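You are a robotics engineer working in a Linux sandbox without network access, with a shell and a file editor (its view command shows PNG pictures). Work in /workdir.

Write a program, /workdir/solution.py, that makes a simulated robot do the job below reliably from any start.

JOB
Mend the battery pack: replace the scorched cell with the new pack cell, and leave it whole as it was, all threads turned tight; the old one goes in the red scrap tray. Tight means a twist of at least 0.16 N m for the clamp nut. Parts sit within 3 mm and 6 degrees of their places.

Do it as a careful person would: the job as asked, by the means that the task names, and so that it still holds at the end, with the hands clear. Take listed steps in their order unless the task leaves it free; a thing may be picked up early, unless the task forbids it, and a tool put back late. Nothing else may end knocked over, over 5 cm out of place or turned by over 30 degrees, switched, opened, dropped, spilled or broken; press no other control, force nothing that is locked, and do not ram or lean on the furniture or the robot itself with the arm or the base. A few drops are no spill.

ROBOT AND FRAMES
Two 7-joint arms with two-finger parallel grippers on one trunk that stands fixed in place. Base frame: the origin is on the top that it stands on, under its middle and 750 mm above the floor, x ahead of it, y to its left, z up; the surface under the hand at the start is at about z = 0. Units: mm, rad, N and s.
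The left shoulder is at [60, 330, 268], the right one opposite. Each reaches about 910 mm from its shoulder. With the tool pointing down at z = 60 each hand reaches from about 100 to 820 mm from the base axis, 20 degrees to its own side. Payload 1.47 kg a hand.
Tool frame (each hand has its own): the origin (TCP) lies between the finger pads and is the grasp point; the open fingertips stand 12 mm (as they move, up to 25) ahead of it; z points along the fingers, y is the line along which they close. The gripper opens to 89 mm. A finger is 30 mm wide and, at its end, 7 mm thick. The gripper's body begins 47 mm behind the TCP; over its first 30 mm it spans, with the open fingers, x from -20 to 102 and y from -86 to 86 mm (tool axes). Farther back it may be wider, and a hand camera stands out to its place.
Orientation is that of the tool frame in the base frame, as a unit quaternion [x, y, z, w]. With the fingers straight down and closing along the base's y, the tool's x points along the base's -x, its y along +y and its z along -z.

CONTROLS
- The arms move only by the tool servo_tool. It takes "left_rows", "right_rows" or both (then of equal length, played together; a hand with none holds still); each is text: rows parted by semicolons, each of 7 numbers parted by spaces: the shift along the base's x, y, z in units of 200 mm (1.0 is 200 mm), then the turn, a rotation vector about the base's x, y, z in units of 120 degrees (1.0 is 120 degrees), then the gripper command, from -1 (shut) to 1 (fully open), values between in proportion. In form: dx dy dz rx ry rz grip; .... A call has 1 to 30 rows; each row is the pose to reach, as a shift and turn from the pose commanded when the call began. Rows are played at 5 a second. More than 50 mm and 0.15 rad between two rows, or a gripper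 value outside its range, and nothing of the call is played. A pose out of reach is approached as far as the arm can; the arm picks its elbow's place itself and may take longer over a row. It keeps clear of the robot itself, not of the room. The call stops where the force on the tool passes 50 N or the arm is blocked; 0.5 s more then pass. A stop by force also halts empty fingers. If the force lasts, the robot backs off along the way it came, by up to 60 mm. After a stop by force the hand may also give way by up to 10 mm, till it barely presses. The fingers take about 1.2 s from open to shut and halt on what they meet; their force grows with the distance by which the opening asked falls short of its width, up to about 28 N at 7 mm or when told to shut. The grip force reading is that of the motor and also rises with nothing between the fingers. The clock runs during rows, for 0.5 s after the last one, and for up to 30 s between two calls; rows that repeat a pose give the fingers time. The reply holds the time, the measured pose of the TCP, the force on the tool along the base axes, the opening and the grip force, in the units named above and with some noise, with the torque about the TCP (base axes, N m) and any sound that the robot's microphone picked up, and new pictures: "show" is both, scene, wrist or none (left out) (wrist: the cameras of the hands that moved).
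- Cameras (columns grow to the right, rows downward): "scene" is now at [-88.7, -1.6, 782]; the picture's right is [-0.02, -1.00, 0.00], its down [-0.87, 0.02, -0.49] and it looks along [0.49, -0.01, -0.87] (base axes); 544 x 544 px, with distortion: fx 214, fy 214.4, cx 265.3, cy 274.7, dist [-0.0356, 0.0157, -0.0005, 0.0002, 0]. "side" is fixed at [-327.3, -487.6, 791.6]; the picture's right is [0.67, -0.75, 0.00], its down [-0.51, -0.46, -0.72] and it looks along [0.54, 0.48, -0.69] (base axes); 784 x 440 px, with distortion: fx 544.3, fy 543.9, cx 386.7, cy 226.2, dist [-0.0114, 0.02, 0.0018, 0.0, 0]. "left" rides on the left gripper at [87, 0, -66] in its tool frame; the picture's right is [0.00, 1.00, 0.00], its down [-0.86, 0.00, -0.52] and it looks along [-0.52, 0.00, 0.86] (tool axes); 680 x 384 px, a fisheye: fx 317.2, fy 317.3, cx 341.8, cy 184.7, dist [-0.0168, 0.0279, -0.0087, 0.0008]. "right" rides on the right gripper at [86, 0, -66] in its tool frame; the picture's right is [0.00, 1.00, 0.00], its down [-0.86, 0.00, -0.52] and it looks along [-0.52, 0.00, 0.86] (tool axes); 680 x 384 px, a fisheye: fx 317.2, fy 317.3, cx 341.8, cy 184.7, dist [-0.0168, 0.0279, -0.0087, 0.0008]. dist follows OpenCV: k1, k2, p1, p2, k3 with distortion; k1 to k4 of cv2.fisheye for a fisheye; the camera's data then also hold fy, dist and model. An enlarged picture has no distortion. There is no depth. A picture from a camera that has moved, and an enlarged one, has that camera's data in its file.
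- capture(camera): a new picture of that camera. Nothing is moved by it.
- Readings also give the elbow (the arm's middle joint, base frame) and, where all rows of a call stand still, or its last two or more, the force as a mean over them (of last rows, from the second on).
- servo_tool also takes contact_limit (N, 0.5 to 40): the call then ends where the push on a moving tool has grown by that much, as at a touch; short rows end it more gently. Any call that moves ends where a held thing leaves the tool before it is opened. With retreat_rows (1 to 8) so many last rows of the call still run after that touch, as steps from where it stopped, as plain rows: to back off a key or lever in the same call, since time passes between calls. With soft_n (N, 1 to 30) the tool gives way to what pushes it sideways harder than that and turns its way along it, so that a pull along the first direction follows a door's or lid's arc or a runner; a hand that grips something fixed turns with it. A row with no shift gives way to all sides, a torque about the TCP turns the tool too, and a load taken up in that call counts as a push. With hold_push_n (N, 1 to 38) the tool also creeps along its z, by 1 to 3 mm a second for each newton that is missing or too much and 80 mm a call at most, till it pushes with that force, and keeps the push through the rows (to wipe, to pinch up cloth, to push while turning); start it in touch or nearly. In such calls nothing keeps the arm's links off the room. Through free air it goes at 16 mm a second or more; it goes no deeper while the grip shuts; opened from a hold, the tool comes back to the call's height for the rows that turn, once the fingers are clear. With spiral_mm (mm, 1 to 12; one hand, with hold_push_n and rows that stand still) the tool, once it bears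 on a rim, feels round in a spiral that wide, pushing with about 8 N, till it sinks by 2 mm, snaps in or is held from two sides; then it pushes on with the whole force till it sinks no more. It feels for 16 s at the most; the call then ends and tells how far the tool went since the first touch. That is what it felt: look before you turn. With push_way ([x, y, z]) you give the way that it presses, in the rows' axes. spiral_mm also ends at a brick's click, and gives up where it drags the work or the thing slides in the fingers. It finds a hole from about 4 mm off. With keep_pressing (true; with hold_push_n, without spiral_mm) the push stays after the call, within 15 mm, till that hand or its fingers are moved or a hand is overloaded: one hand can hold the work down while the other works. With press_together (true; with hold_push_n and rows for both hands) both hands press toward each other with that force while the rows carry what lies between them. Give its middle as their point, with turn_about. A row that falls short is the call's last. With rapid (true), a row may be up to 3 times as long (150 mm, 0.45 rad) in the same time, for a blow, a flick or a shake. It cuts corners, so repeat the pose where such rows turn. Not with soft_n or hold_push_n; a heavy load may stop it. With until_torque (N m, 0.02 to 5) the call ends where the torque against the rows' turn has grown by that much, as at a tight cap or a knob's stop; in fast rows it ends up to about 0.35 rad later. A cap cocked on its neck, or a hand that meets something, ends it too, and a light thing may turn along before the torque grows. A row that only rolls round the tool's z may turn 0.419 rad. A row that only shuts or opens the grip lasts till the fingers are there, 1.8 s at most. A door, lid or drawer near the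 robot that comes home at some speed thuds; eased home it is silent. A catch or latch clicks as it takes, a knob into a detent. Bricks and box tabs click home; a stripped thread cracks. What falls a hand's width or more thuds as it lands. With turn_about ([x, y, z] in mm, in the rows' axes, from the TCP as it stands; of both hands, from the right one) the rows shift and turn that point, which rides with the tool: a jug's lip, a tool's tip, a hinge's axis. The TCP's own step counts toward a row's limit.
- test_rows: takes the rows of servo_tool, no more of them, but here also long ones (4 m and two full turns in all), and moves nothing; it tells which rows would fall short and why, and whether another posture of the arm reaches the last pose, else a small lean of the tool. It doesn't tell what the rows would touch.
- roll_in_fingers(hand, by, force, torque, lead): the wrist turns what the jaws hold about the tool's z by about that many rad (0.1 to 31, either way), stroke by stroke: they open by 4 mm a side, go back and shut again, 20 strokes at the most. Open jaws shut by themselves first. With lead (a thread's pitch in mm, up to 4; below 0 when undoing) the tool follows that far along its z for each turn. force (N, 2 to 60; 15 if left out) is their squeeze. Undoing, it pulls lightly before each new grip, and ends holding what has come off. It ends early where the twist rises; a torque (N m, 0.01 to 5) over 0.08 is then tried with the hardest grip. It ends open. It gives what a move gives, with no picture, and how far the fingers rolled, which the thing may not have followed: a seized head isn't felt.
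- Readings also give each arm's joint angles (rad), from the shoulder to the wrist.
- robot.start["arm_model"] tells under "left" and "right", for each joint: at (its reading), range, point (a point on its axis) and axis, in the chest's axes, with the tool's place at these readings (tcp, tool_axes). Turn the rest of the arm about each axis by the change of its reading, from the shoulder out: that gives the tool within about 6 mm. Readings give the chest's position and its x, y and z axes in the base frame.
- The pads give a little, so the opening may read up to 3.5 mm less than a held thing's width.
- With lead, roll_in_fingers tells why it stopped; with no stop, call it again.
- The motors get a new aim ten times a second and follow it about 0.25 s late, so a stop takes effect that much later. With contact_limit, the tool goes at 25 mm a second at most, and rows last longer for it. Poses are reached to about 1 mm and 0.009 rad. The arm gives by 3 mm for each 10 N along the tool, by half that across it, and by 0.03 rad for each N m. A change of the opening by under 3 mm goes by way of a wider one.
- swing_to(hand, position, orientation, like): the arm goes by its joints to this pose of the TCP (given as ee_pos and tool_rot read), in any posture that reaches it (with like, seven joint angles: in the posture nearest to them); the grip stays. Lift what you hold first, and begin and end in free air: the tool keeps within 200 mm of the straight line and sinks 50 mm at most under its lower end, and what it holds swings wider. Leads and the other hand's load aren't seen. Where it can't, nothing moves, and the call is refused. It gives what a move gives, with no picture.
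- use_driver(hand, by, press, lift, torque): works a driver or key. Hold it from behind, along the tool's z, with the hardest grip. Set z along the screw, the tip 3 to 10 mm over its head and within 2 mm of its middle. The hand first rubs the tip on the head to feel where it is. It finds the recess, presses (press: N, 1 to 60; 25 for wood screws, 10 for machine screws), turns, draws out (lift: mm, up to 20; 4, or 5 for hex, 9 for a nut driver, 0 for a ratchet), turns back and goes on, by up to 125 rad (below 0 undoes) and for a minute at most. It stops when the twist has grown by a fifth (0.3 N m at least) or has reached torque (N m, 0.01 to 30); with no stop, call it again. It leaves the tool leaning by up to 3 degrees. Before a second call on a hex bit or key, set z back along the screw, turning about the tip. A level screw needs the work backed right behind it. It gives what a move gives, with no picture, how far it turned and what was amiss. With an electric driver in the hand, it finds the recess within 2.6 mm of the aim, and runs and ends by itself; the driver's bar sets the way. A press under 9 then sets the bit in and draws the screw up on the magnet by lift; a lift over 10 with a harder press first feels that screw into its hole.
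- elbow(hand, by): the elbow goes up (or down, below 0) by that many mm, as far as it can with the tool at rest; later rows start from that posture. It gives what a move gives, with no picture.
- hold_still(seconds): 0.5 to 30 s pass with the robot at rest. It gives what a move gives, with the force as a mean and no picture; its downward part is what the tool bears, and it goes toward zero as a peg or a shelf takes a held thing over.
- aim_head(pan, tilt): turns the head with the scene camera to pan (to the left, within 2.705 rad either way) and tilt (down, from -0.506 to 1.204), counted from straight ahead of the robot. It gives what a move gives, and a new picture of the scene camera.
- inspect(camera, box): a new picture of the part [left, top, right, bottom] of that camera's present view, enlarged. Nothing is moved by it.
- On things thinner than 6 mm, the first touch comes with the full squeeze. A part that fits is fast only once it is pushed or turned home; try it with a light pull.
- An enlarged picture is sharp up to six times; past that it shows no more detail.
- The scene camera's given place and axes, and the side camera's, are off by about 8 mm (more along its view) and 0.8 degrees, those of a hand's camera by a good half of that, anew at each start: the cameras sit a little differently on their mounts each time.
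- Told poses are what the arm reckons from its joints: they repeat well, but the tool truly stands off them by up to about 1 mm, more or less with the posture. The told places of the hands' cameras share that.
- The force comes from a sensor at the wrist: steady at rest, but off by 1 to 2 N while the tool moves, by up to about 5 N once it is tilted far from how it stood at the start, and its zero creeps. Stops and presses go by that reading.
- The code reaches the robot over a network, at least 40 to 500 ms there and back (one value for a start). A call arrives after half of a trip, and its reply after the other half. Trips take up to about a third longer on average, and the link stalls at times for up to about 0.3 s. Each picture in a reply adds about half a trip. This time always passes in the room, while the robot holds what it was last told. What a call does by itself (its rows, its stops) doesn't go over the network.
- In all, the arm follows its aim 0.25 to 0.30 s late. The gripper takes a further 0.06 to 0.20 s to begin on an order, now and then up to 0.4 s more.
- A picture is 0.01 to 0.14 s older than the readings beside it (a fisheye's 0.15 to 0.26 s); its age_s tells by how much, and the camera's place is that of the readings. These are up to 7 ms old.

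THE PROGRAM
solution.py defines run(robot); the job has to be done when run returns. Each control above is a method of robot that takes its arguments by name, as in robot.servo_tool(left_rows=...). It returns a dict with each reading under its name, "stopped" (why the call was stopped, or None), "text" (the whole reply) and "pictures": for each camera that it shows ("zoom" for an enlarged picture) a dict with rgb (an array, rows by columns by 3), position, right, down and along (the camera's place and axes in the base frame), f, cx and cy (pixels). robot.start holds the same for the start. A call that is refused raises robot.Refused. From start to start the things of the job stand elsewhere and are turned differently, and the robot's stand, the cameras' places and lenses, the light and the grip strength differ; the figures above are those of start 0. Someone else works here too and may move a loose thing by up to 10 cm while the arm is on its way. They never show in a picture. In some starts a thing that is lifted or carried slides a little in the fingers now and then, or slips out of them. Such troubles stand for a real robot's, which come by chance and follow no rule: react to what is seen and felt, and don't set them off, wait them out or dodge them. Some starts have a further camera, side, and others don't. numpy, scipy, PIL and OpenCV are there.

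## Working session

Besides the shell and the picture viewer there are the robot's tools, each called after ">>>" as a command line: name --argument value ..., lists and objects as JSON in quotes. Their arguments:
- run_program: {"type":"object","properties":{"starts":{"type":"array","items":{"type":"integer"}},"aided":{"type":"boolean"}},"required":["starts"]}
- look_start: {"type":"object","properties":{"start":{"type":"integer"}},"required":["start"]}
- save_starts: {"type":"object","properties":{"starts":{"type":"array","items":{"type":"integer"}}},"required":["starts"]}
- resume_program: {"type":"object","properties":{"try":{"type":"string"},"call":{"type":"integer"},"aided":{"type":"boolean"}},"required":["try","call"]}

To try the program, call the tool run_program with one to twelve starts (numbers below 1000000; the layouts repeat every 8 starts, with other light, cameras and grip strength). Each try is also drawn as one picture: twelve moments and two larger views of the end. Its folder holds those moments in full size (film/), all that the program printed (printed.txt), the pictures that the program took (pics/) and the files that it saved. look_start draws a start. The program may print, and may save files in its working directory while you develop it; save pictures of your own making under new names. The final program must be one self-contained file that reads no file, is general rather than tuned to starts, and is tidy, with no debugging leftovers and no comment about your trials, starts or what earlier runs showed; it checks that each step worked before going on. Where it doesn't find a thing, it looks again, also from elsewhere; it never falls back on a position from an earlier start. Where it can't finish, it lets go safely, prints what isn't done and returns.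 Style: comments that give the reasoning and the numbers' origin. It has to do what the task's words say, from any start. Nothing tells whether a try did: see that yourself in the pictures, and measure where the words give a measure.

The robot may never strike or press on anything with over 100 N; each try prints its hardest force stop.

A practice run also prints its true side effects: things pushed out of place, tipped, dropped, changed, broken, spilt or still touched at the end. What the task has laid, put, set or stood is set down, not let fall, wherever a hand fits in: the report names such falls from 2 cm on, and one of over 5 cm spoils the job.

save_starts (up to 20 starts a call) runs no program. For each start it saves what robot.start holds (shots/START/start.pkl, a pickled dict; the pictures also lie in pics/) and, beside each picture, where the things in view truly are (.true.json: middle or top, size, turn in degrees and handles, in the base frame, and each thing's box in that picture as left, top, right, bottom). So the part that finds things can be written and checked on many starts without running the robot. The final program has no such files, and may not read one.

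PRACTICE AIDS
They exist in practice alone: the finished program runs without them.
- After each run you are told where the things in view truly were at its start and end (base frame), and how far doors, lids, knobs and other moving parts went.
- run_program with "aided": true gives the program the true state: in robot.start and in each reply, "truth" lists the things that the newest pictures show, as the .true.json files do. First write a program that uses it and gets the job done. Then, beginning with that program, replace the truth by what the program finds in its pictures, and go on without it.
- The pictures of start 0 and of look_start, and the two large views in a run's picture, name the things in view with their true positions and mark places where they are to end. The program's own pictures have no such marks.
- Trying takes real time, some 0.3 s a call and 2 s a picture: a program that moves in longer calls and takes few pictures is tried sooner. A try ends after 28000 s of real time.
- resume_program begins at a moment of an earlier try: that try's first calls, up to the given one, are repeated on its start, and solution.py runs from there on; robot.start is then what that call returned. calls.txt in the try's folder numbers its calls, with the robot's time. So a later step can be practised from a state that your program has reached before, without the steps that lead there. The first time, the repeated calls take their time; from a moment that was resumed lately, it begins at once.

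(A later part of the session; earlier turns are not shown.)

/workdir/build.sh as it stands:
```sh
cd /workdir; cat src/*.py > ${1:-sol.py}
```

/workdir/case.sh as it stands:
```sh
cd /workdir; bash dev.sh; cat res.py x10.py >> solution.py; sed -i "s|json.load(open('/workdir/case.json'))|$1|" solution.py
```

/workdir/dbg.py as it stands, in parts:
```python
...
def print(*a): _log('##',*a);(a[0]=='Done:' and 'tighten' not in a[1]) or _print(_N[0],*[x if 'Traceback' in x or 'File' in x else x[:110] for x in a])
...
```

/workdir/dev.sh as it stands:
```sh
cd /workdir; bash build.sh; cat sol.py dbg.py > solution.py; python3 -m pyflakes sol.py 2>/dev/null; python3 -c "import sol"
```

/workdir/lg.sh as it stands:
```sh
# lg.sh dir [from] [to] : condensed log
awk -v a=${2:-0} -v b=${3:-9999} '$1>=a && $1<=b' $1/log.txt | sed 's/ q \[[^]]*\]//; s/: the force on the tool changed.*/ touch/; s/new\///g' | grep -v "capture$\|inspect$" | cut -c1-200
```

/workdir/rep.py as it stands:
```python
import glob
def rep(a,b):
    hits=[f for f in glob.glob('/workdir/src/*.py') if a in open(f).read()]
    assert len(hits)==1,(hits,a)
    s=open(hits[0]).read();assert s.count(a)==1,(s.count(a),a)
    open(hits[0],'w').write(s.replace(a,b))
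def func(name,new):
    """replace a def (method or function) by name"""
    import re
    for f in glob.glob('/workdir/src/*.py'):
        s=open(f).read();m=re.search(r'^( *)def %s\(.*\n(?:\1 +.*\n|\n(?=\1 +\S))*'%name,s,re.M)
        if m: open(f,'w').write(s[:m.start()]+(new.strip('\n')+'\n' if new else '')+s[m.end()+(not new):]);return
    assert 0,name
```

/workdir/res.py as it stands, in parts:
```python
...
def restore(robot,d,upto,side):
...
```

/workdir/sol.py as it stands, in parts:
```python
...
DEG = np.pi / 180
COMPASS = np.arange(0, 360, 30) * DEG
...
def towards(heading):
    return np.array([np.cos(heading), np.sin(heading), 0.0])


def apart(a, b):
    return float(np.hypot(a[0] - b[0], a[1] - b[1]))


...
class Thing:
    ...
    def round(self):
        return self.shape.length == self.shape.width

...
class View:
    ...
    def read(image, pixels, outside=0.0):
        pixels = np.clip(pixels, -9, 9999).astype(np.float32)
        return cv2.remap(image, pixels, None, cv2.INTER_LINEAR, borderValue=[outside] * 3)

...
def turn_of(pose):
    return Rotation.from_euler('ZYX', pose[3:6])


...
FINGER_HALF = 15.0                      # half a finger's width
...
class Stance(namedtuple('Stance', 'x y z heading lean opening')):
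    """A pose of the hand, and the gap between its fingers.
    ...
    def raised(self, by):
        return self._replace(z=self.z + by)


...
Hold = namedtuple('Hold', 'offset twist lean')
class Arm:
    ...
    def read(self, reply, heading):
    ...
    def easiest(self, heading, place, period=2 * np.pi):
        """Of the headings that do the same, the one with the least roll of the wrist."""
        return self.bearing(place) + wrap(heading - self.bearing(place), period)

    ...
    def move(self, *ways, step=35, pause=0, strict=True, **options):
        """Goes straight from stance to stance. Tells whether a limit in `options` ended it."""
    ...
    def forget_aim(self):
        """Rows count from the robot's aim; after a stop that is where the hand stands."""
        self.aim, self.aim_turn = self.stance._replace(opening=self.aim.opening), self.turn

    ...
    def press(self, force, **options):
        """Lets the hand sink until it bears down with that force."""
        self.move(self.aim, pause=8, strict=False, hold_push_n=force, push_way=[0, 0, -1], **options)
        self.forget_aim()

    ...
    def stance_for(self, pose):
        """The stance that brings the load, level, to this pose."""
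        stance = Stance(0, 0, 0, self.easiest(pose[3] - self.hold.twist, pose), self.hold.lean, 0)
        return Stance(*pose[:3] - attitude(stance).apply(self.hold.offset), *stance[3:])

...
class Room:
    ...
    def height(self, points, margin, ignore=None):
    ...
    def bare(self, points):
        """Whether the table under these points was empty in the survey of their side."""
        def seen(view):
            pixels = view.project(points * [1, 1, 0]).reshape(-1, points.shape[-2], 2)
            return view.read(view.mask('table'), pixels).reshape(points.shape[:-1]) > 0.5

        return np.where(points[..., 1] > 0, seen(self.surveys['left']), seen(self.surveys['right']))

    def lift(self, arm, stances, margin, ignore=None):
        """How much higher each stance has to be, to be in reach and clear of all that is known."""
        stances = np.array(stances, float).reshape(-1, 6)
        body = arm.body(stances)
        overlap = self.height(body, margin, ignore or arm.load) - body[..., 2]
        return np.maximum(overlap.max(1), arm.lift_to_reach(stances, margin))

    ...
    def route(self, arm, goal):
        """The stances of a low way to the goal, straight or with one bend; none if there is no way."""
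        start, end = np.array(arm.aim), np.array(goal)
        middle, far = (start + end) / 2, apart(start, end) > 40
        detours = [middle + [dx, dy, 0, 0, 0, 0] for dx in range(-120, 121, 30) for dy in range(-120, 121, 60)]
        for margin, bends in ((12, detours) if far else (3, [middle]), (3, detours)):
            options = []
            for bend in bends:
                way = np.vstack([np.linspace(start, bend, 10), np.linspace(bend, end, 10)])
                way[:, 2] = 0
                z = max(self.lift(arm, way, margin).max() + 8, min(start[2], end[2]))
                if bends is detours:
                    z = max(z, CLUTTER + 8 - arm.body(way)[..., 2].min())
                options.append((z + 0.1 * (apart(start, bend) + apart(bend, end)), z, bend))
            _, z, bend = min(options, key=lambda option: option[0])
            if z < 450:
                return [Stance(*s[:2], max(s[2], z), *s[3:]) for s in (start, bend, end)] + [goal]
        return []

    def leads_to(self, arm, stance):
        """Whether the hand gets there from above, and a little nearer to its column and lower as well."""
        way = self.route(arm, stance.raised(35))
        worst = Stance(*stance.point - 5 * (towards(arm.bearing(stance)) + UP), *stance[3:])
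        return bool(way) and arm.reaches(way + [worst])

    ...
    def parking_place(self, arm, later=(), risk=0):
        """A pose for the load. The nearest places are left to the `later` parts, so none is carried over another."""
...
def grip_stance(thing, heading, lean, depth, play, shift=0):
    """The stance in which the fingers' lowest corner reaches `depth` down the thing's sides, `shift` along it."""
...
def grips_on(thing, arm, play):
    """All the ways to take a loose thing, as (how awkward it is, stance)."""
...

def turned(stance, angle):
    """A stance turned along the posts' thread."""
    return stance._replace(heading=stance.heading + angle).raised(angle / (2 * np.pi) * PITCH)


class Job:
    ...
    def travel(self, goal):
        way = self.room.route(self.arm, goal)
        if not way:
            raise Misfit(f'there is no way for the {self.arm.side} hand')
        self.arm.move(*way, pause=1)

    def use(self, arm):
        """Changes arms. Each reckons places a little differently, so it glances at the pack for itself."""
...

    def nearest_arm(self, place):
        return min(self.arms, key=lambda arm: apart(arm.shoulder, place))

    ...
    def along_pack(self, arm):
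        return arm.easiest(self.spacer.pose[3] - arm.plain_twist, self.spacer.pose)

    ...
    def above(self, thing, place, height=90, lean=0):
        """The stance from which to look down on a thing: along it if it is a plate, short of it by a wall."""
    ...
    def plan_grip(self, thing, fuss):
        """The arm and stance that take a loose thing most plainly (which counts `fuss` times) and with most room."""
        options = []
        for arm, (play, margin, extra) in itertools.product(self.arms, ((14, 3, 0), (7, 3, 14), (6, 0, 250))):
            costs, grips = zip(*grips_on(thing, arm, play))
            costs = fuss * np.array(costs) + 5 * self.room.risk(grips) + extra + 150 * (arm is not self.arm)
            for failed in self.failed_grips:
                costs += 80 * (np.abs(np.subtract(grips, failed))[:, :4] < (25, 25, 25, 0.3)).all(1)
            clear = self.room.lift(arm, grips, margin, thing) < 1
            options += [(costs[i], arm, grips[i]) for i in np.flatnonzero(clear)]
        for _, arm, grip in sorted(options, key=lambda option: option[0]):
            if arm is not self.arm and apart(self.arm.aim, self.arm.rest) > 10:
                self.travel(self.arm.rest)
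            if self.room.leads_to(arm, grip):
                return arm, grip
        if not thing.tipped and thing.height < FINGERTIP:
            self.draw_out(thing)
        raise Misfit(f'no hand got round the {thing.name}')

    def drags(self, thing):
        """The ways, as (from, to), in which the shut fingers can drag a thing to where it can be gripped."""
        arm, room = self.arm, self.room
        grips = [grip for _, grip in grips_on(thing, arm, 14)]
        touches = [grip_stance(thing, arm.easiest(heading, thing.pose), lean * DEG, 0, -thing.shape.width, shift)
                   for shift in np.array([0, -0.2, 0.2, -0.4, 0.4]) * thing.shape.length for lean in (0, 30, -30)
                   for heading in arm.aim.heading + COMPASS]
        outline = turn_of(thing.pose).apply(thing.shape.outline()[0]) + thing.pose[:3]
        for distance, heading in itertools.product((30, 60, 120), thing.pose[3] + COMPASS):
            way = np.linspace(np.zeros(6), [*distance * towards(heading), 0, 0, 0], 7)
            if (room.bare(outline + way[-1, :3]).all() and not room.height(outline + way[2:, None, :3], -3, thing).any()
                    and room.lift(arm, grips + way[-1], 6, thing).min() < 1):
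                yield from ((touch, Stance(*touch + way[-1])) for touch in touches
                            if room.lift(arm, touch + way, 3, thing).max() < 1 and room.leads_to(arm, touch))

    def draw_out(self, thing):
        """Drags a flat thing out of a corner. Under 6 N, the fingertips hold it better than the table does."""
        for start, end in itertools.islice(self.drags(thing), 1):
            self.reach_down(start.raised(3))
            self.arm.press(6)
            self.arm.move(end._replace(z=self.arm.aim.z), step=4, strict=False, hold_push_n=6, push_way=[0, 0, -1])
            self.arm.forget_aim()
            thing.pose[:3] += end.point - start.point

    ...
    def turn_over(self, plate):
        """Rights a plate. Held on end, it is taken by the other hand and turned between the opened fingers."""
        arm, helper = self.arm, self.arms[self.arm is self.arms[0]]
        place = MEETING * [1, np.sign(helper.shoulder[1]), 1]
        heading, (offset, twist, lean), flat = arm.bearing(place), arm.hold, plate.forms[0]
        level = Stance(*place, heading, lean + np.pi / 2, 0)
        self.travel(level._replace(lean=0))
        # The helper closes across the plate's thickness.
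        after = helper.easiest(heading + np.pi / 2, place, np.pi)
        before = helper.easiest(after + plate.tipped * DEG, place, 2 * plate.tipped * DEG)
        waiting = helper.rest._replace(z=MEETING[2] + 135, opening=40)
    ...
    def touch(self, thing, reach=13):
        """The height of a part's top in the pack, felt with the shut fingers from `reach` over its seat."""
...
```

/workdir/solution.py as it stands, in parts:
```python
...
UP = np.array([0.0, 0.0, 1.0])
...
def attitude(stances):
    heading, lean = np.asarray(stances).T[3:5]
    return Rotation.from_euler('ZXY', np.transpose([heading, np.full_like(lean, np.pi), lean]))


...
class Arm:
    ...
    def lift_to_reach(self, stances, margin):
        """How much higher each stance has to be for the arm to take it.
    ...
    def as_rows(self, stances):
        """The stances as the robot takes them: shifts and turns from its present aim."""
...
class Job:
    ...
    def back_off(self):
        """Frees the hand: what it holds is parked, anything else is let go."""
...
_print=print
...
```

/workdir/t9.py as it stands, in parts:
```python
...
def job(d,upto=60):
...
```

View /workdir/m.png

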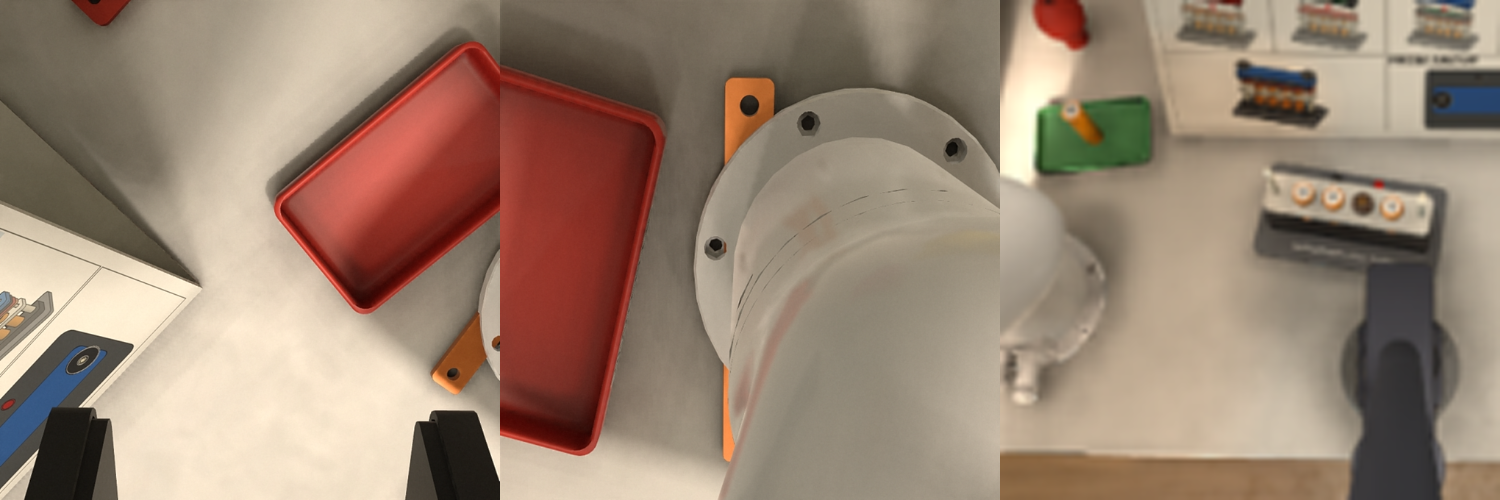

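```bash
cd /workdir && python3 - <<'E'
# where did dropped plates really land, relative to the hand?
import glob,re,numpy as np
for f in sorted(glob.glob('runs/*/log.txt')):
    L=open(f).read().split('\n')
    for i,l in enumerate(L):
        m=re.search(r'Trying again: the (lid|bus bar|pressure pad|protection board) slipped',l)
        if m:
            hand=re.search(r' [lr] \[([^]]*)\]',L[i-1]);s=next((k for k in L[i:i+80] if 'SIGHT '+m.group(1)+' [' in k),None)
            inj=any('INJECT' in k for k in L[max(i-6,0):i])
            print(f[5:-8],'I' if inj else 'R',m.group(1)[-5:],hand and np.array(hand.group(1).split(),float).round().astype(int),s and np.array(s.split('[')[1].split(']')[0].split(),float).round().astype(int))
E
```

```text
029_start48 R s bar [125  40 156] None
029_start50 R board [ 439 -534   61] [ 441 -536    8  -90    0]
029_start51 R board [107 -11 156] [108 -12  97  91   0]
029_start52 R board [ 288 -310  156] [ 338 -390    8  -62    0]
029_start53 R board [ 439 -533   61] [ 439 -533    8  -90    0]
030_start56 I lid [ 364 -420  170] [ 321 -387   10  320    0]
030_start56 I board [ 241 -249  153] [ 183 -196    8  309    0]
030_start59 I lid [ 199 -268  178] [ 140 -186   10   69    0]
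030_start59 I board [ 341 -405  165] [203 256 117 249 -13]
039_start59 R s bar [ 312 -329   90] [ 336 -334    6  267    0]
041_start65 R board [ 171 -104  155] [150 -64  13  24  -1]
041_start67 R lid [118 -40 181] [159 -63  44  72   0]
046_start71 R board [ 432 -546   62] [ 429 -546    8  270    0]
047_start70 I lid [134  36 156] [131  42 107  84   0]
047_start70 I board [ 431 -546  150] [ 405 -508    8  279    0]
047_start70 I e pad [153 -16 206] [130  39  97  84  -7]
047_start70 I s bar [ 280 -320  153] [ -19 -132  127   90    0]
047_start71 I lid [ 262 -273  159] [ 196 -230   10  313    0]
047_start72 I lid [ 440 -493  171] [ 430 -431   19  291    1]
047_start73 I lid [139  19 166] [132  45 107  97   0]
047_start74 I lid [ 187 -166  157] [ 121 -118   10   37    0]
047_start74 I board [ 210 -274  198] [ 173 -225    8   62    0]
047_start74 I e pad [ 222 -237  160] [ 188 -196    8   77    0]
047_start74 I s bar [150  -9 166] [138  24  88  83 -12]
047_start74 I s bar [ 211 -209  167] [ 230 -254   16   37   10]
047_start75 I lid [ 312 -387  170] [ 274 -308   10  312    0]
047_start75 I board [ 357 -326  176] [ 446 -353   37  271    3]
047_start75 I e pad [ 163 -149  173] [ 185 -339   55  112  -13]
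047_start75 I s bar [ 307 -325  170] [ 279 -298    6  294    0]
047_start76 I lid [ 233 -275  170] [ 202 -217   10  348    0]
047_start77 I lid [ 202 -186  168] [ 150 -146   10   38    0]
047_start77 I board [ 375 -462  155] [ 331 -404    8  286    0]
047_start77 I e pad [ 179 -120  172] [169 -52  22  80 -13]
047_start77 I s bar [ 209 -218  165] [ 171 -135   80   69    2]
047_start77 I s bar [165 -51 165] [ 173 -104    6   67    0]
047_start77 I e pad [ 232 -232  163] [ 268 -302    8   81    0]
047_start77 I board [ 190 -169  155] [ 177 -202    8  323    0]
047_start77 I lid [ 348 -354  171] [ 341 -429   10  318    0]
048_start70 I lid [133  36 156] [131  42 107  84   0]
048_start70 I board [ 431 -546  149] [ 414 -525    8  272    0]
048_start70 I e pad [152 -16 206] [130  42 124  83   1]
048_start70 I s bar [ 271 -254  162] [ 230 -204   10  312    0]
048_start70 I s bar [ 91  47 158] [ 77 150   6 186   0]
048_start70 I e pad [131  42 202] [193  -5   8  74   0]
048_start71 I lid [ 263 -274  158] [ 197 -272   10  345    0]
048_start71 I board [142 -71 156] [ 72 -68  14  51 -17]
048_start72 I lid [ 390 -465  164] [ 329 -407   10  317    0]
048_start72 I board [ 334 -315  206] [ 312 -265   28  139   -2]
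048_start73 I lid [138  18 165] [130  43 107  98   0]
048_start73 I board [ 432 -546  135] [ 417 -520    8  270    0]
048_start73 I e pad [ 279 -292  189] [ 210 -358   37   58  -12]
048_start74 I lid [ 187 -166  158] [ 161 -135   10   69    0]
048_start74 I board [ 209 -275  198] [161   8  60  86 -16]
048_start74 I e pad [ 254 -269  160] [ 233 -337   36   76  -14]
048_start75 I lid [ 312 -388  170] [ 279 -320   10  281    0]
048_start75 I board [ 357 -326  176] [ 328 -323    8  313    0]
048_start75 I e pad [ 177 -180  173] [ 152 -137    8   64    0]
048_start75 I s bar [ 307 -325  170] [ 279 -301    6  271    0]
048_start75 I s bar [112 -24 170] [145 -61   6  38   0]
048_start76 I lid [ 233 -275  171] [ 209 -212   10  329    0]
053_start78 R board [129  40 160] [129  39  97  85   0]
053_start78 R lid [ 317 -331  159] [ 322 -343   10  324    0]
053_start84 R s bar [ 229 -239  163] [ 100 -318    6  278    0]
053_start85 R s bar [ 276 -450   87] [ 277 -444    6   -1    0]
```

```bash
cd /workdir && cat > t31.py <<'E'
from t9 import *
from multiprocessing import Pool
class Dragged(Exception): pass
def attempt(j,t):
    def draw(thing):
        for d in j.drags(thing): raise Dragged(d)
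    j.draw_out=draw;j.arm=j.arms[1];j.arm.aim=j.above(t,t.pose);j.arms[0].aim=j.arms[0].rest
    try: a,g=j.plan_grip(t,1);return 'ok','%s lean %d off %d'%(a.side[0],g.lean/DEG,apart(g,t.pose))
    except Dragged as e:
        d=e.args[0];s,e=d[-2:];return 'drag','%s lean %d off %d by %s'%(d[0].side[0] if len(d)>2 else 'r',s.lean/DEG,apart(s,t.pose),(e.point-s.point)[:2].round())
    except Misfit: return 'FAIL',''
def one(d):
    rng=np.random.default_rng(int(d[-2:]))
    r,j=job(d);out=[];res=[];j.travel=lambda s:setattr(j.arm,'aim',s)
    for t in j.nuts+j.plates[::-1]:
        a=j.arm=j.arms[1];a.aim=Stance(*t.pose[:2],156,j.along_pack(a),0,0)
        a.load=t;t.in_pack=False;a.hold=Hold(np.array([0,0,26.-t.height]),0,0);later=[p for p in j.plates if p.in_pack];p0=j.room.parking_place(a,later)
        if p0 is None: p0=j.room.parking_place(a,later,4)
        way=np.array(j.room.route(a,a.stance_for(p0).raised(35)));a.load=None;n=0
        while t in j.plates and n<int(sys.argv[1]):
            f=rng.uniform(0.1,1.6);k=int(f);s=way[k]+(f-k)*(way[k+1]-way[k]);p=np.array([*s[:2]+rng.normal(0,55,2),t.height,s[3]+rng.normal(0,.6),0,0])
            u,v=np.meshgrid(np.linspace(-1,1,15)*(t.shape.length/2),np.linspace(-1,1,7)*(t.shape.width/2))
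            g=p[:3]+np.outer(u,towards(p[3]))+np.outer(v,towards(p[3]+np.pi/2));h=j.room.height(g,0,t)
            if (h*(h!=340)).any() or np.hypot(g[:,0]-60,abs(g[:,1])-330).min()<33: continue
            t.pose=p;n+=1;t0=time.time();why,txt=attempt(j,t);res.append(why)
            if why!='ok': out.append('%s %s %s %d,%d,%d %s %.0fs'%(d[-2:],why,t.name[-3:],*p[:2],p[3]/DEG%180,txt,time.time()-t0))
        t.pose=p0
    return out,res
if __name__=='__main__':
    tot=[]
    with Pool(2) as P:
        for s,res in P.map(one,sorted(glob.glob('runs/053_*'))): print(' | '.join(s));tot+=res
    print({k:tot.count(k) for k in set(tot)})
E
time python3 t31.py 6
```

```text
79 FAIL bar 200,-67,96  0s




84 FAIL lid 104,-69,4  0s

{'ok': 190, 'FAIL': 2}
real	0m26.721s
user	0m51.758s
sys	0m0.112s
```

```bash
cd /workdir && python3 - <<'E'
from rep import *
rep('''def turned(stance, angle):''','''def touches_on(thing, arm):
    """The stances that set the shut fingertips on a flat thing, the plainest first."""
    shifts = np.array([0, -0.2, 0.2, -0.35, 0.35, -0.44, 0.44]) * thing.shape.length
    return [grip_stance(thing, arm.easiest(heading, thing.pose), lean * DEG, 0, -thing.shape.width, shift)
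            for lean in (0, 15, -15, 30, -30, 45, 55) for shift in shifts for heading in arm.aim.heading + COMPASS]


def turned(stance, angle):''')
func('drags','''
    def drags(self, thing):
        """The ways, as (arm, from, to), in which shut fingers can drag a thing to where it can be gripped."""
        room, outline = self.room, turn_of(thing.pose).apply(thing.shape.outline()[0]) + thing.pose[:3]
        for arm in (self.arm, self.other_arm):
            grips = [grip for _, grip in grips_on(thing, arm, 14)]
            touches = [touch for touch in touches_on(thing, arm) if room.lift(arm, touch, 3, thing) < 1]
            for distance, heading in itertools.product((30, 60, 120, 180), thing.pose[3] + COMPASS):
                way = np.linspace(np.zeros(6), [*distance * towards(heading), 0, 0, 0], 7)
                caught = np.count_nonzero(room.height(outline + way[:, None, :3], -3, thing), axis=1)
                if caught[-1] or caught.max() > caught[0] or not room.bare(outline + way[-1, :3]).all():
                    continue
                if room.lift(arm, grips + way[-1], 6, thing).min() < 1:
                    # A plate follows a touch on its leading half; from behind, it would swing round.
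                    yield from ((arm, touch, Stance(*touch + way[-1])) for touch in touches
                                if (touch.point - thing.pose[:3]) @ towards(heading) > -FINGER_HALF
                                and room.lift(arm, touch + way, 3, thing).max() < 1 and self.gets_to(arm, touch))
''')
rep('''        for start, end in itertools.islice(self.drags(thing), 1):
''','''        for arm, start, end in itertools.islice(self.drags(thing), 1):
            self.use(arm)
''')
rep('''            self.arm.press(6)
            self.arm.move(end._replace(z=self.arm.aim.z), step=4, strict=False, hold_push_n=6, push_way=[0, 0, -1])
            self.arm.forget_aim()
''','''            arm.press(6)
            arm.move(end._replace(z=arm.aim.z), step=4, strict=False, hold_push_n=6, push_way=[0, 0, -1])
            arm.forget_aim()
''')
rep('''            if arm is not self.arm and apart(self.arm.aim, self.arm.rest) > 10:
                self.travel(self.arm.rest)
            if self.room.leads_to(arm, grip):
''','''            if self.gets_to(arm, grip):
''')
rep('''    def nearest_arm(self, place):''','''    def gets_to(self, arm, stance):
        """The working arm may be in the other's way, so it is taken to its rest before that one is tested."""
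        if arm is not self.arm and apart(self.arm.aim, self.arm.rest) > 10:
            self.travel(self.arm.rest)
        return self.room.leads_to(arm, stance)

    @property
    def other_arm(self):
        return self.arms[self.arm is self.arms[0]]

    def nearest_arm(self, place):''')
rep("arm, helper = self.arm, self.arms[self.arm is self.arms[0]]","arm, helper = self.arm, self.other_arm")
E
bash dev.sh; cat > t32.py <<'E'
from t31 import *
for d,upto,k,p in (('053_start84',222,0,None),('048_start70',9999,1,(193,-5,74)),('053_start79',60,0,(200,-67,96)),('053_start84',60,3,(104,-69,4)),('053_start84',60,0,(300,-207,0)),('053_start84',60,1,(207,0,90)),('053_start84',60,1,(207,47,90)),('053_start83',60,2,(180,0,90)),('053_start83',60,3,(179,-10,90))):
    r,j=job('runs/'+d,upto);j.travel=lambda s:setattr(j.arm,'aim',s);t=j.plates[k]
    for u in j.nuts+j.plates[k:]:
        if u.in_pack: u.in_pack=False;u.pose=None
    if p: t.pose=np.array([p[0],p[1],t.height,p[2]*DEG,0,0])
    t0=time.time();print(d,t.name,t.pose[:2],attempt(j,t),'%.0fs'%(time.time()-t0))
E
python3 t32.py
```

```text
053_start84 bus bar [ 100.7 -317.1] ('FAIL', '') 1s
048_start70 pressure pad [193.  -5.] ('drag', 'l lean 14 off 0 by [ -50. -173.]') 1s
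053_start79 bus bar [200. -67.] ('FAIL', '') 1s
053_start84 lid [104. -69.] ('drag', 'r lean 55 off 69 by [ -53. -108.]') 1s
053_start84 bus bar [ 300. -207.] ('FAIL', '') 1s
053_start84 pressure pad [207.   0.] ('FAIL', '') 1s
053_start84 pressure pad [207.  47.] ('FAIL', '') 1s
053_start83 protection board [180.   0.] ('FAIL', '') 1s
053_start83 lid [179. -10.] ('FAIL', '') 1s
```

```bash
cd /workdir && cat > t33.py <<'E'
from t31 import *
for d,upto,k,p in (('053_start84',222,0,None),('053_start79',60,0,(200,-67,96)),('053_start84',60,0,(300,-207,0)),('053_start84',60,1,(207,0,90)),('053_start84',60,1,(207,47,90)),('053_start83',60,2,(180,0,90)),('053_start83',60,3,(179,-10,90))):
    r,j=job('runs/'+d,upto);j.travel=lambda s:setattr(j.arm,'aim',s);thing=t=j.plates[k]
    for u in j.nuts+j.plates[k:]:
        if u.in_pack: u.in_pack=False;u.pose=None
    if p: t.pose=np.array([p[0],p[1],t.height,p[2]*DEG,0,0])
    room, outline = j.room, turn_of(thing.pose).apply(thing.shape.outline()[0]) + thing.pose[:3]
    print(d,t.name,t.pose[:2],'pack',j.spacer.pose[:2],'leaflet foot',room.drawing+[-26,100])
    for arm in j.arms:
        grips = [grip for _, grip in grips_on(thing, arm, 14)]
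        T=touches_on(thing, arm);L=room.lift(arm,T,3,thing);touches=[x for x,l in zip(T,L) if l<1]
        print('  ',arm.side,len(touches),L.min().round(),sorted({round(x.lean/DEG) for x in touches}),end=' ')
        for distance, heading in itertools.product((30, 60, 120, 180), thing.pose[3] + COMPASS):
            way = np.linspace(np.zeros(6), [*distance * towards(heading), 0, 0, 0], 7)
            caught = np.count_nonzero(room.height(outline + way[:, None, :3], -3, thing), axis=1)
            if not( caught[-1] or caught.max() > caught[0]): print(way[-1,:2].round().astype(int),'bare %.2f'%room.bare(outline + way[-1, :3]).mean(),'g',int(room.lift(arm, grips + way[-1], 6, thing).min()<1),'t',sum(room.lift(arm, x + way, 3, thing).max() < 1 for x in touches),end='; ')
        print()
E
python3 t33.py | cut -c1-420
```

```text
053_start84 bus bar [ 100.7 -317.1] pack [136.2  46.1] leaflet foot [218.2  14.1]
   left 3 -6.0 [45, 55] [22 56] bare 0.73 g 1 t 1; [ 112 -141] bare 1.00 g 1 t 0; [ 66 167] bare 0.62 g 1 t 0; 
   right 1 -6.0 [55] [22 56] bare 0.73 g 1 t 0; [ 112 -141] bare 1.00 g 1 t 0; [ 66 167] bare 0.62 g 1 t 0; 
053_start79 bus bar [200. -67.] pack [126.   13.9] leaflet foot [220.   13.9]
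   left 66 -6.0 [-30, -15, 0, 15, 30, 45, 55] [-3 30] bare 1.00 g 0 t 25; [  3 -30] bare 1.00 g 0 t 28; [-6 60] bare 1.00 g 0 t 10; [  6 -60] bare 1.00 g 0 t 11; [-13 119] bare 0.97 g 0 t 0; [  13 -119] bare 1.00 g 1 t 0; [-19 179] bare 0.95 g 1 t 0; 
   right 44 -6.0 [-30, -15, 0, 15, 30] [-3 30] bare 1.00 g 0 t 19; [  3 -30] bare 1.00 g 0 t 18; [-6 60] bare 1.00 g 0 t 10; [  6 -60] bare 1.00 g 0 t 7; [-13 119] bare 0.97 g 0 t 6; [  13 -119] bare 1.00 g 0 t 0; [-19 179] bare 0.95 g 1 t 4; 
053_start84 bus bar [ 300. -207.] pack [136.2  46.1] leaflet foot [218.2  14.1]
   left 0 31.0 [] [30  0] bare 1.00 g 0 t 0; [-30   0] bare 1.00 g 0 t 0; [-26 -15] bare 1.00 g 0 t 0; [-15 -26] bare 1.00 g 0 t 0; [  0 -30] bare 1.00 g 0 t 0; [ 15 -26] bare 1.00 g 0 t 0; [ 26 -15] bare 1.00 g 0 t 0; [60  0] bare 0.94 g 0 t 0; [-60   0] bare 1.00 g 1 t 0; [-52 -30] bare 0.84 g 0 t 0; [  0 -60] bare 1.00 g 1 t 0; [ 30 -52] bare 1.00 g 0 t 0; [ 52 -30] bare 1.00 g 0 t 0; [120   0] bare 0.58 g 0 t 0; 
   right 0 16.0 [] [30  0] bare 1.00 g 0 t 0; [-30   0] bare 1.00 g 0 t 0; [-26 -15] bare 1.00 g 0 t 0; [-15 -26] bare 1.00 g 0 t 0; [  0 -30] bare 1.00 g 0 t 0; [ 15 -26] bare 1.00 g 0 t 0; [ 26 -15] bare 1.00 g 0 t 0; [60  0] bare 0.94 g 0 t 0; [-60   0] bare 1.00 g 0 t 0; [-52 -30] bare 0.84 g 0 t 0; [  0 -60] bare 1.00 g 1 t 0; [ 30 -52] bare 1.00 g 0 t 0; [ 52 -30] bare 1.00 g 0 t 0; [120   0] bare 0.58 g 1 t 0;
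053_start84 pressure pad [207.   0.] pack [136.2  46.1] leaflet foot [218.2  14.1]
   left 19 -8.0 [-30, 30, 45, 55] [ 0 30] bare 1.00 g 0 t 7; [-15 -26] bare 0.89 g 0 t 13; [  0 -30] bare 1.00 g 0 t 18; [ 0 60] bare 1.00 g 0 t 1; [  0 -60] bare 1.00 g 0 t 10; [  0 120] bare 1.00 g 0 t 0; [   0 -120] bare 1.00 g 0 t 8; [  0 180] bare 0.78 g 0 t 0; 
   right 8 -2.0 [-30, 30] [ 0 30] bare 1.00 g 0 t 3; [-15 -26] bare 0.89 g 0 t 3; [  0 -30] bare 1.00 g 0 t 8; [ 0 60] bare 1.00 g 0 t 1; [  0 -60] bare 1.00 g 0 t 4; [  0 120] bare 1.00 g 0 t 0; [   0 -120] bare 1.00 g 0 t 2; [  0 180] bare 0.78 g 0 t 0; 
053_start84 pressure pad [207.  47.] pack [136.2  46.1] leaflet foot [218.2  14.1]
   left 6 -5.0 [-30, 30, 45] [ 0 30] bare 1.00 g 0 t 0; [  0 -30] bare 1.00 g 0 t 5; [ 0 60] bare 1.00 g 0 t 0; [  0 -60] bare 1.00 g 0 t 4; [  0 120] bare 1.00 g 0 t 0; [   0 -120] bare 1.00 g 0 t 2; [   0 -180] bare 1.00 g 0 t 2; 
   right 2 -1.0 [30] [ 0 30] bare 1.00 g 0 t 0; [  0 -30] bare 1.00 g 0 t 2; [ 0 60] bare 1.00 g 0 t 0; [  0 -60] bare 1.00 g 0 t 2; [  0 120] bare 1.00 g 0 t 0; [   0 -120] bare 1.00 g 0 t 0; [   0 -180] bare 1.00 g 0 t 0; 
053_start83 protection board [180.   0.] pack [109.2  -9.7] leaflet foot [209.2 -13.7]
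   left 73 -8.0 [-30, -15, 0, 15, 30] [ 0 30] bare 0.69 g 0 t 55; [  0 -30] bare 0.68 g 0 t 56; [ 15 -26] bare 0.70 g 0 t 0; [15 26] bare 0.74 g 0 t 0; [ 0 60] bare 0.73 g 0 t 50; [  0 -60] bare 0.83 g 0 t 50; [  0 120] bare 0.80 g 0 t 31; [   0 -120] bare 0.82 g 0 t 51; [  0 180] bare 0.70 g 0 t 16; [   0 -180] bare 0.74 g 0 t 38; 
   right 77 -8.0 [-30, -15, 0, 15, 30] [ 0 30] bare 0.69 g 0 t 67; [  0 -30] bare 0.68 g 0 t 54; [ 15 -26] bare 0.70 g 0 t 0; [15 26] bare 0.74 g 0 t 2; [ 0 60] bare 0.73 g 0 t 64; [  0 -60] bare 0.83 g 0 t 46; [  0 120] bare 0.80 g 0 t 56; [   0 -120] bare 0.82 g 0 t 28; [  0 180] bare 0.70 g 1 t 48; [   0 -180] bare 0.74 g 0 t 13; 
053_start83 lid [179. -10.] pack [109.2  -9.7] leaflet foot [209.2 -13.7]
   left 20 -10.0 [0, 15] [ 0 30] bare 0.71 g 0 t 11; [  0 -30] bare 0.70 g 0 t 11; [ 0 60] bare 0.62 g 0 t 9; [  0 -60] bare 0.88 g 0 t 8; [  0 120] bare 0.81 g 0 t 4; [   0 -120] bare 0.88 g 0 t 7; [  0 180] bare 0.65 g 0 t 1; [   0 -180] bare 0.78 g 0 t 5; 
   right 23 -10.0 [-30, 0, 15, 30, 45] [ 0 30] bare 0.71 g 0 t 13; [  0 -30] bare 0.70 g 0 t 10; [ 0 60] bare 0.62 g 0 t 9; [  0 -60] bare 0.88 g 0 t 5; [  0 120] bare 0.81 g 0 t 8; [   0 -120] bare 0.88 g 0 t 0; [  0 180] bare 0.65 g 0 t 8; [   0 -180] bare 0.78 g 0 t 0; 
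```

```bash
cd /workdir && python3 - <<'E'
from rep import *
rep('''                caught = np.count_nonzero(room.height(outline + way[:, None, :3], -3, thing), axis=1)
                if caught[-1] or caught.max() > caught[0] or not room.bare(outline + way[-1, :3]).all():
                    continue
                if room.lift(arm, grips + way[-1], 6, thing).min() < 1:
''','''                # On its way it may rub along what it lies against now, but it must meet nothing else.
                met = room.height(outline + way[:, None, :3], -3, thing)
                if met[-1].any() or not np.isin(met, met[0]).all():
                    continue
                # In the survey, things hide up to a third of the table beside them.
                if room.bare(outline + way[-1, :3]).mean() > 0.6 and room.lift(arm, grips + way[-1], 6, thing).min() < 1:
''')
E
bash dev.sh; python3 t32.py; cat res.py x10.py
```

```text
053_start84 bus bar [ 100.7 -317.1] ('drag', 'l lean 45 off 75 by [22. 56.]') 1s
048_start70 pressure pad [193.  -5.] ('drag', 'r lean 0 off 64 by [ -8. -29.]') 1s
053_start79 bus bar [200. -67.] ('drag', 'r lean 0 off 0 by [-19. 179.]') 1s
053_start84 lid [104. -69.] ('drag', 'r lean 0 off 66 by [  4. -60.]') 1s
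053_start84 bus bar [ 300. -207.] ('FAIL', '') 1s
053_start84 pressure pad [207.   0.] ('FAIL', '') 1s
053_start84 pressure pad [207.  47.] ('FAIL', '') 1s
053_start83 protection board [180.   0.] ('drag', 'r lean 0 off 0 by [  0. 180.]') 1s
053_start83 lid [179. -10.] ('FAIL', '') 1s

# ---- practice only: rebuild the state of an earlier try
def restore(robot,d,upto,side):
    import sys,re,glob;sys.path.insert(0,'/workdir');import off
    r=off.Run('/workdir/runs/'+d);log='\n'.join(r.log);j=Job(robot);vec=lambda s:np.array(s.split(']')[0].split(),float)
    j.room.drawing=np.array([float(x) for x in re.findall(r'LEAFLET \[(.*)\]',log)[-1].split()])-[70.5,100]
    for s,l in zip(('left','right'),[l for l in r.log if l.endswith('survey/look capture')]): j.room.surveys[s]=r.view(int(l.split()[0]))
    M=[l for l in r.log if 'MOUNT' in l]
    for a,l in zip(j.arms,M): a.fix=np.array(eval(l.split('FIX')[1]))
    p=vec(M[-1].split('[')[1]);j.place_pack([*p[:3],p[3]*DEG,0,0])
    for l in r.log:
        if ' SIGHT ' in l and '[' in l and int(l.split()[0])<=upto:
            t=[t for t in j.room.things if t.name==l.split('SIGHT ')[1].split(' [')[0]][0];p=vec(l.split('[')[1]);t.pose=np.array([*p[:3],p[3]*DEG,p[4]*DEG,0]);t.in_pack=p[2]==t.seat
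            if t.in_pack: j.place_pack(t.pose)
        if ' TOUCH ' in l and 'nut' in l: j.tight_top.setdefault(j.nuts['right' in l],float(l.split()[-1]))
    j.arm=j.arms[side]
    for a in j.arms:
        a.stance=a.aim=a.aim._replace(heading=a.easiest(a.aim.heading,a.aim))
    return j
def _run(robot):
    import json
    d,n,side,k,step=json.load(open('/workdir/case.json'))
    j=restore(robot,d,n,side);a=j.arm;t=(j.plates+j.nuts+[j.old_cell,j.new_cell])[k];j.old_cell.station=j.new_cell.station=-13
    t.in_pack=False;t.pose=np.array([*a.aim[:2],a.aim.z-15,a.aim.heading+a.plain_twist,0,0])
    if step=='install': j.old_cell.in_pack=False;j.new_cell.in_pack=t is not j.new_cell
    if k<4:
        for p in j.plates[:k]: p.in_pack=True
    j.place_pack(j.spacer.pose);first=[1]
    def go():
        if first: first.pop();raise Lost(t,'was lost')
        getattr(j,step)(t)
    try: j.persist(go);print('OK')
    except Stuck as e: print(str(e))
```

```bash
cd /workdir && sed -n 199,202p runs/053_start84/calls.txt | cut -c1-100; bash case.sh "'053_start84',200,1,0,'take_off'"
```

```text
199 490.9 s test_rows
200 496.0 s servo_tool
201 498.2 s servo_tool
202 500.1 s servo_tool
```

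>>> resume_program --try "053_start84" --call 200

```text
start 84: the program ran to its end; ended at 569 s after 45 calls; force stops 0; side effects: none; picture: runs/054_start84/film.png
truly, at the start (base frame, mm): battery pack base middle [136.0, 47.0, 59.0], turned -99.0 degrees; pack cell middle [142.0, 86.0, 42.0], turned -99.0 degrees; pack cell middle [138.0, 60.0, 42.0], turned -99.0 degrees; pack cell middle [219.0, 300.0, 37.0], turned -82.0 degrees; pack cell middle [130.0, 9.0, 42.0], turned -99.0 degrees; cell spacer middle [136.0, 47.0, 60.0], turned -99.0 degrees; copper bus bar middle [136.0, 47.0, 78.0], turned -99.0 degrees; pressure pad middle [136.0, 47.0, 85.0], turned -99.0 degrees; protection board middle [136.0, 47.0, 94.0], turned -99.0 degrees; pack lid middle [136.0, 47.0, 102.0], turned -99.0 degrees; clamp nut middle [146.0, 110.0, 114.0], turned -99.0 degrees; clamp nut middle [126.0, -16.0, 114.0], turned -99.0 degrees; scorched cell middle [134.0, 34.0, 42.0], turned -99.0 degrees; red scrap tray top [183.0, -311.0, 4.0], turned -97.0 degrees; dust blower middle [328.0, 335.0, 56.0], turned -85.0 degrees; leaflet middle [318.0, 15.0, 133.0], turned -90.0 degrees
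truly, at the end (base frame, mm): battery pack base middle [136.0, 46.0, 59.0], turned -99.0 degrees; pack cell middle [142.0, 85.0, 43.0], turned -99.0 degrees; pack cell middle [138.0, 59.0, 43.0], turned -99.0 degrees; pack cell middle [219.0, 300.0, 37.0], turned -82.0 degrees; pack cell middle [130.0, 8.0, 43.0], turned -99.0 degrees; cell spacer middle [136.0, 46.0, 60.0], turned -99.0 degrees; copper bus bar middle [101.0, -317.0, 3.0], turned 98.0 degrees; pressure pad middle [361.0, -330.0, 4.0], turned -90.0 degrees; protection board middle [433.0, -547.0, 6.0], turned 90.0 degrees; pack lid middle [505.0, -534.0, 5.0], turned 90.0 degrees; clamp nut middle [289.0, -414.0, 8.0], turned 74.0 degrees; clamp nut middle [264.0, -462.0, 8.0], turned 77.0 degrees; scorched cell middle [134.0, 33.0, 43.0], turned -99.0 degrees; red scrap tray top [183.0, -311.0, 4.0], turned -97.0 degrees; dust blower middle [328.0, 335.0, 56.0], turned -85.0 degrees; scrap tray middle [183.0, -311.0, 13.0], turned -97.0 degrees
0 Trying again: the bus bar was lost
20 Trying again: no hand got round the bus bar
29 Trying again: no hand got round the bus bar
39 Trying again: no hand got round the bus bar
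45 Trying again: no hand got round the bus bar
45 it did not work in 5 attempts
```

```bash
cd /workdir && bash lg.sh runs/054_start84 12 30 | cut -c1-220; grep -n "test_rows" runs/054_start84/log.txt | head
```

```text
12 t511 SIGHT bus bar [ 100.52 -317.05 6. 278.37 -0. ] 0.40 0.40 0.19 0.15 0.34 
13 t511 SIGHT bus bar 0 0.12 0.25 0.01 0.18 0.14 0
14 t515 go/take_off/pick_up/locate/lookouts/travel r [ 99.8 -317.5 373.6] f [-0.13 -0.18 0.63] tq 0.0 w 38.1 g 0.0  
16 t515 SIGHT bus bar [ 100.56 -317.03 6. 278.36 -0. ] 0.42 0.42 0.19 0.15 0.35 
17 t515 SIGHT bus bar 0 0.11 0.25 0.01 0.13 0.08 0
17 t515 ROUTE [ 101. -317. 373. -82. 0.] [ 215. -324. 386. -41. 0.] [ 330. -330. 400. 0. 0.]
18 t523 go/take_off/pick_up/plan_grip/draw_out/drags/<genexpr>/gets_to/travel r [ 329.6 -329.8 399.8] f [ 0. -0.21 0.8 ] tq 0.01 w 60.2 g 0.1  
18 t523 ROUTE [330. 330. 400. -0. 0.] [214. 44. 355. -60. 23.] [ 98. -241. 355. -120. 45.]
19 t523 go/take_off/pick_up/plan_grip/draw_out/drags/<genexpr>/gets_to/leads_to/reaches test_rows left hand would fall short: row 4, 5 (row 4: the arm would meet the other arm; short by 244.0 mm and 0
19 t523 ROUTE [330. 330. 400. -0. 0.] [214. 44. 355. -60. 23.] [ 98. -241. 355. -120. 45.]
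20 t523 go/take_off/pick_up/plan_grip/draw_out/drags/<genexpr>/gets_to/leads_to/reaches test_rows left hand would fall short: row 4, 5 (row 4: the arm would meet the other arm; short by 244.0 mm and 0
20 t523 ## Trying again: no hand got round the bus bar
21 t526 back_off/set_opening r [ 329.4 -329.8 399.8] f [-0.24 -0.22 0.72] tq 0.01 w 60.2 g 0.1  
22 t528 back_off r [ 329. -330. 440.6] f [-0.3 -0.1 0.6] tq 0.01 w 60.2 g 0.0  
22 t528 ROUTE [ 330. -330. 440. 0. 0.] [ 215. -324. 406. -41. 0.] [ 101. -317. 373. -82. 0.]
22 t528 ROUTE [ 330. -330. 440. 0. 0.] [ 215. -324. 406. -41. 0.] [ 101. -317. 373. -82. 0.]
23 t532 go/take_off/pick_up/locate/lookouts/travel r [ 100.1 -316.9 373. ] f [-0.3 -0.27 0.51] tq 0.0 w 38.1 g 0.1  
25 t532 SIGHT bus bar [ 100.54 -317.23 6. 278.39 -0. ] 0.42 0.44 0.19 0.14 0.35 
26 t532 SIGHT bus bar 0 0.25 0.25 0.29 0.23 0.24 0.18 0.01 0.15 0
26 t532 ROUTE [ 101. -317. 373. -82. 0.] [ 215. -324. 386. -41. 0.] [ 330. -330. 400. 0. 0.]
27 t540 go/take_off/pick_up/plan_grip/draw_out/drags/<genexpr>/gets_to/travel r [ 330. -329.8 400.5] f [-0.07 -0.23 0.71] tq 0.01 w 60.2 g 0.0  
27 t540 ROUTE [330. 330. 400. -0. 0.] [214. 44. 355. -60. 23.] [ 98. -242. 355. -120. 45.]
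28 t540 go/take_off/pick_up/plan_grip/draw_out/drags/<genexpr>/gets_to/leads_to/reaches test_rows left hand would fall short: row 4, 5 (row 4: the arm would meet the other arm; short by 241.0 mm and 0
28 t540 ROUTE [330. 330. 400. -0. 0.] [214. 44. 355. -60. 23.] [ 98. -242. 355. -120. 45.]
29 t540 go/take_off/pick_up/plan_grip/draw_out/drags/<genexpr>/gets_to/leads_to/reaches test_rows left hand would fall short: row 4, 5 (row 4: the arm would meet the other arm; short by 241.0 mm and 0
29 t540 ## Trying again: no hand got round the bus bar
30 t542 back_off/set_opening r [ 329.9 -329.8 400.4] f [-0.34 -0.33 0.59] tq 0.01 w 60.2 g 0.2  
30:19 t523 go/take_off/pick_up/plan_grip/draw_out/drags/<genexpr>/gets_to/leads_to/reaches test_rows left hand would fall short: row 4, 5 (row 4: the arm would meet the other arm; short by 244.0 mm and 0.0 rad;
32:20 t523 go/take_off/pick_up/plan_grip/draw_out/drags/<genexpr>/gets_to/leads_to/reaches test_rows left hand would fall short: row 4, 5 (row 4: the arm would meet the other arm; short by 244.0 mm and 0.0 rad;
47:28 t540 go/take_off/pick_up/plan_grip/draw_out/drags/<genexpr>/gets_to/leads_to/reaches test_rows left hand would fall short: row 4, 5 (row 4: the arm would meet the other arm; short by 241.0 mm and 0.0 rad;
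49:29 t540 go/take_off/pick_up/plan_grip/draw_out/drags/<genexpr>/gets_to/leads_to/reaches test_rows left hand would fall short: row 4, 5 (row 4: the arm would meet the other arm; short by 241.0 mm and 0.0 rad;
65:38 t558 go/take_off/pick_up/plan_grip/draw_out/drags/<genexpr>/gets_to/leads_to/reaches test_rows left hand would fall short: row 4, 5 (row 4: the arm would meet the other arm; short by 241.0 mm and 0.0 rad;
67:39 t558 go/take_off/pick_up/plan_grip/draw_out/drags/<genexpr>/gets_to/leads_to/reaches test_rows left hand would fall short: row 4, 5 (row 4: the arm would meet the other arm; short by 241.0 mm and 0.0 rad;
```

```bash
cd /workdir && cat > x11.py <<'E'
def _run(robot):
    j=restore(robot,'053_start84',222,1);a=j.arm;t=j.plates[0];j.back_off();j.travel(a.rest)
    for arm in j.arms:
        out=[]
        for lean in (0,30,-30,45,55,-45):
            for h in range(-180,180,30):
                s=grip_stance(t,arm.easiest(h*DEG,t.pose),lean*DEG,0,-18,-64*np.sign(-np.sin(t.pose[3])))
                if arm.lift_to_reach(np.array([s]),0)[0]>0 or j.room.lift(arm,s,-15,t)[0]>1: continue
                back=Stance(*s.point-120*attitude(s).apply(UP),*s[3:])
                r=robot.test_rows(**arm.as_rows([back._replace(z=330),back,s]))['text']
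                out.append('%d/%d:%s'%(lean,h,'OK' if 'fall short' not in r else r.split('short by')[-1][:6]))
        _print(arm.side,s[:2],' '.join(out))
E
bash dev.sh; cat res.py x11.py >> solution.py
```

```text
(no output)
```

>>> resume_program --try "053_start84" --call 200

```text
start 84: the program ran to its end; ended at 517 s after 29 calls; force stops 0; side effects: none; picture: runs/055_start84/film.png
truly, at the start (base frame, mm): battery pack base middle [136.0, 47.0, 59.0], turned -99.0 degrees; pack cell middle [142.0, 86.0, 42.0], turned -99.0 degrees; pack cell middle [138.0, 60.0, 42.0], turned -99.0 degrees; pack cell middle [219.0, 300.0, 37.0], turned -82.0 degrees; pack cell middle [130.0, 9.0, 42.0], turned -99.0 degrees; cell spacer middle [136.0, 47.0, 60.0], turned -99.0 degrees; copper bus bar middle [136.0, 47.0, 78.0], turned -99.0 degrees; pressure pad middle [136.0, 47.0, 85.0], turned -99.0 degrees; protection board middle [136.0, 47.0, 94.0], turned -99.0 degrees; pack lid middle [136.0, 47.0, 102.0], turned -99.0 degrees; clamp nut middle [146.0, 110.0, 114.0], turned -99.0 degrees; clamp nut middle [126.0, -16.0, 114.0], turned -99.0 degrees; scorched cell middle [134.0, 34.0, 42.0], turned -99.0 degrees; red scrap tray top [183.0, -311.0, 4.0], turned -97.0 degrees; dust blower middle [328.0, 335.0, 56.0], turned -85.0 degrees; leaflet middle [318.0, 15.0, 133.0], turned -90.0 degrees
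truly, at the end (base frame, mm): battery pack base middle [136.0, 46.0, 59.0], turned -99.0 degrees; pack cell middle [142.0, 85.0, 43.0], turned -99.0 degrees; pack cell middle [138.0, 59.0, 43.0], turned -99.0 degrees; pack cell middle [219.0, 300.0, 37.0], turned -82.0 degrees; pack cell middle [130.0, 8.0, 43.0], turned -99.0 degrees; cell spacer middle [136.0, 46.0, 60.0], turned -99.0 degrees; copper bus bar middle [300.0, -294.0, 3.0], turned 89.0 degrees; pressure pad middle [361.0, -330.0, 4.0], turned -90.0 degrees; protection board middle [433.0, -547.0, 6.0], turned 90.0 degrees; pack lid middle [505.0, -534.0, 5.0], turned 90.0 degrees; clamp nut middle [289.0, -414.0, 8.0], turned 74.0 degrees; clamp nut middle [264.0, -462.0, 8.0], turned 77.0 degrees; scorched cell middle [134.0, 33.0, 43.0], turned -99.0 degrees; red scrap tray top [183.0, -311.0, 4.0], turned -97.0 degrees; dust blower middle [328.0, 335.0, 56.0], turned -85.0 degrees; leaflet middle [547.0, 445.0, 133.0], turned -90.0 degrees
left (np.float64(79.16478398855666), np.float64(-246.75103678443602)) -30/30: 60.0  -30/60: 143.0 -30/120: 39.0  45/-180: 31.0  45/-120: 7.0 m 45/-90:OK 45/-60: 32.0  55/-180: 15.0  55/-120:OK 55/-90:OK 55/-60: 40.0  55/-30: 179.0 -45/0: 41.0  -45/60: 7.0 m -45/120: 92.0 
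right (np.float64(79.16478398855666), np.float64(-246.75103678443602)) 45/-180: 73.0  45/-90:OK 45/-60: 200.0 55/-180: 56.0  55/-90:OK 55/-60: 35.0  55/-30: 69.0  -45/0: 73.0  -45/60: 7.0 m -45/90:OK -45/120: 207.0
```

```bash
cd /workdir && python3 - <<'E'
from rep import *
rep('''        start, end = np.array(arm.aim), np.array(goal)
''','''        start, end = np.array(arm.aim), np.array(goal)
        if goal.lean > 40 * DEG:
            end[:3] -= 120 * attitude(goal).apply(UP)       # such a hand comes in along its axis, under a shoulder
''')
rep('''                return [Stance(*s[:2], max(s[2], z), *s[3:]) for s in (start, bend, end)] + [goal]
''','''                way = [Stance(*s[:2], max(s[2], z), *s[3:]) for s in (start, bend, end)]
                return way + [Stance(*end)] * (apart(end, goal) > 0) + [goal]
''')
E
bash case.sh "'053_start84',200,1,0,'take_off'"; python3 t32.py | head -1
```

```text
053_start84 bus bar [ 100.7 -317.1] ('drag', 'l lean 45 off 75 by [22. 56.]') 2s
```

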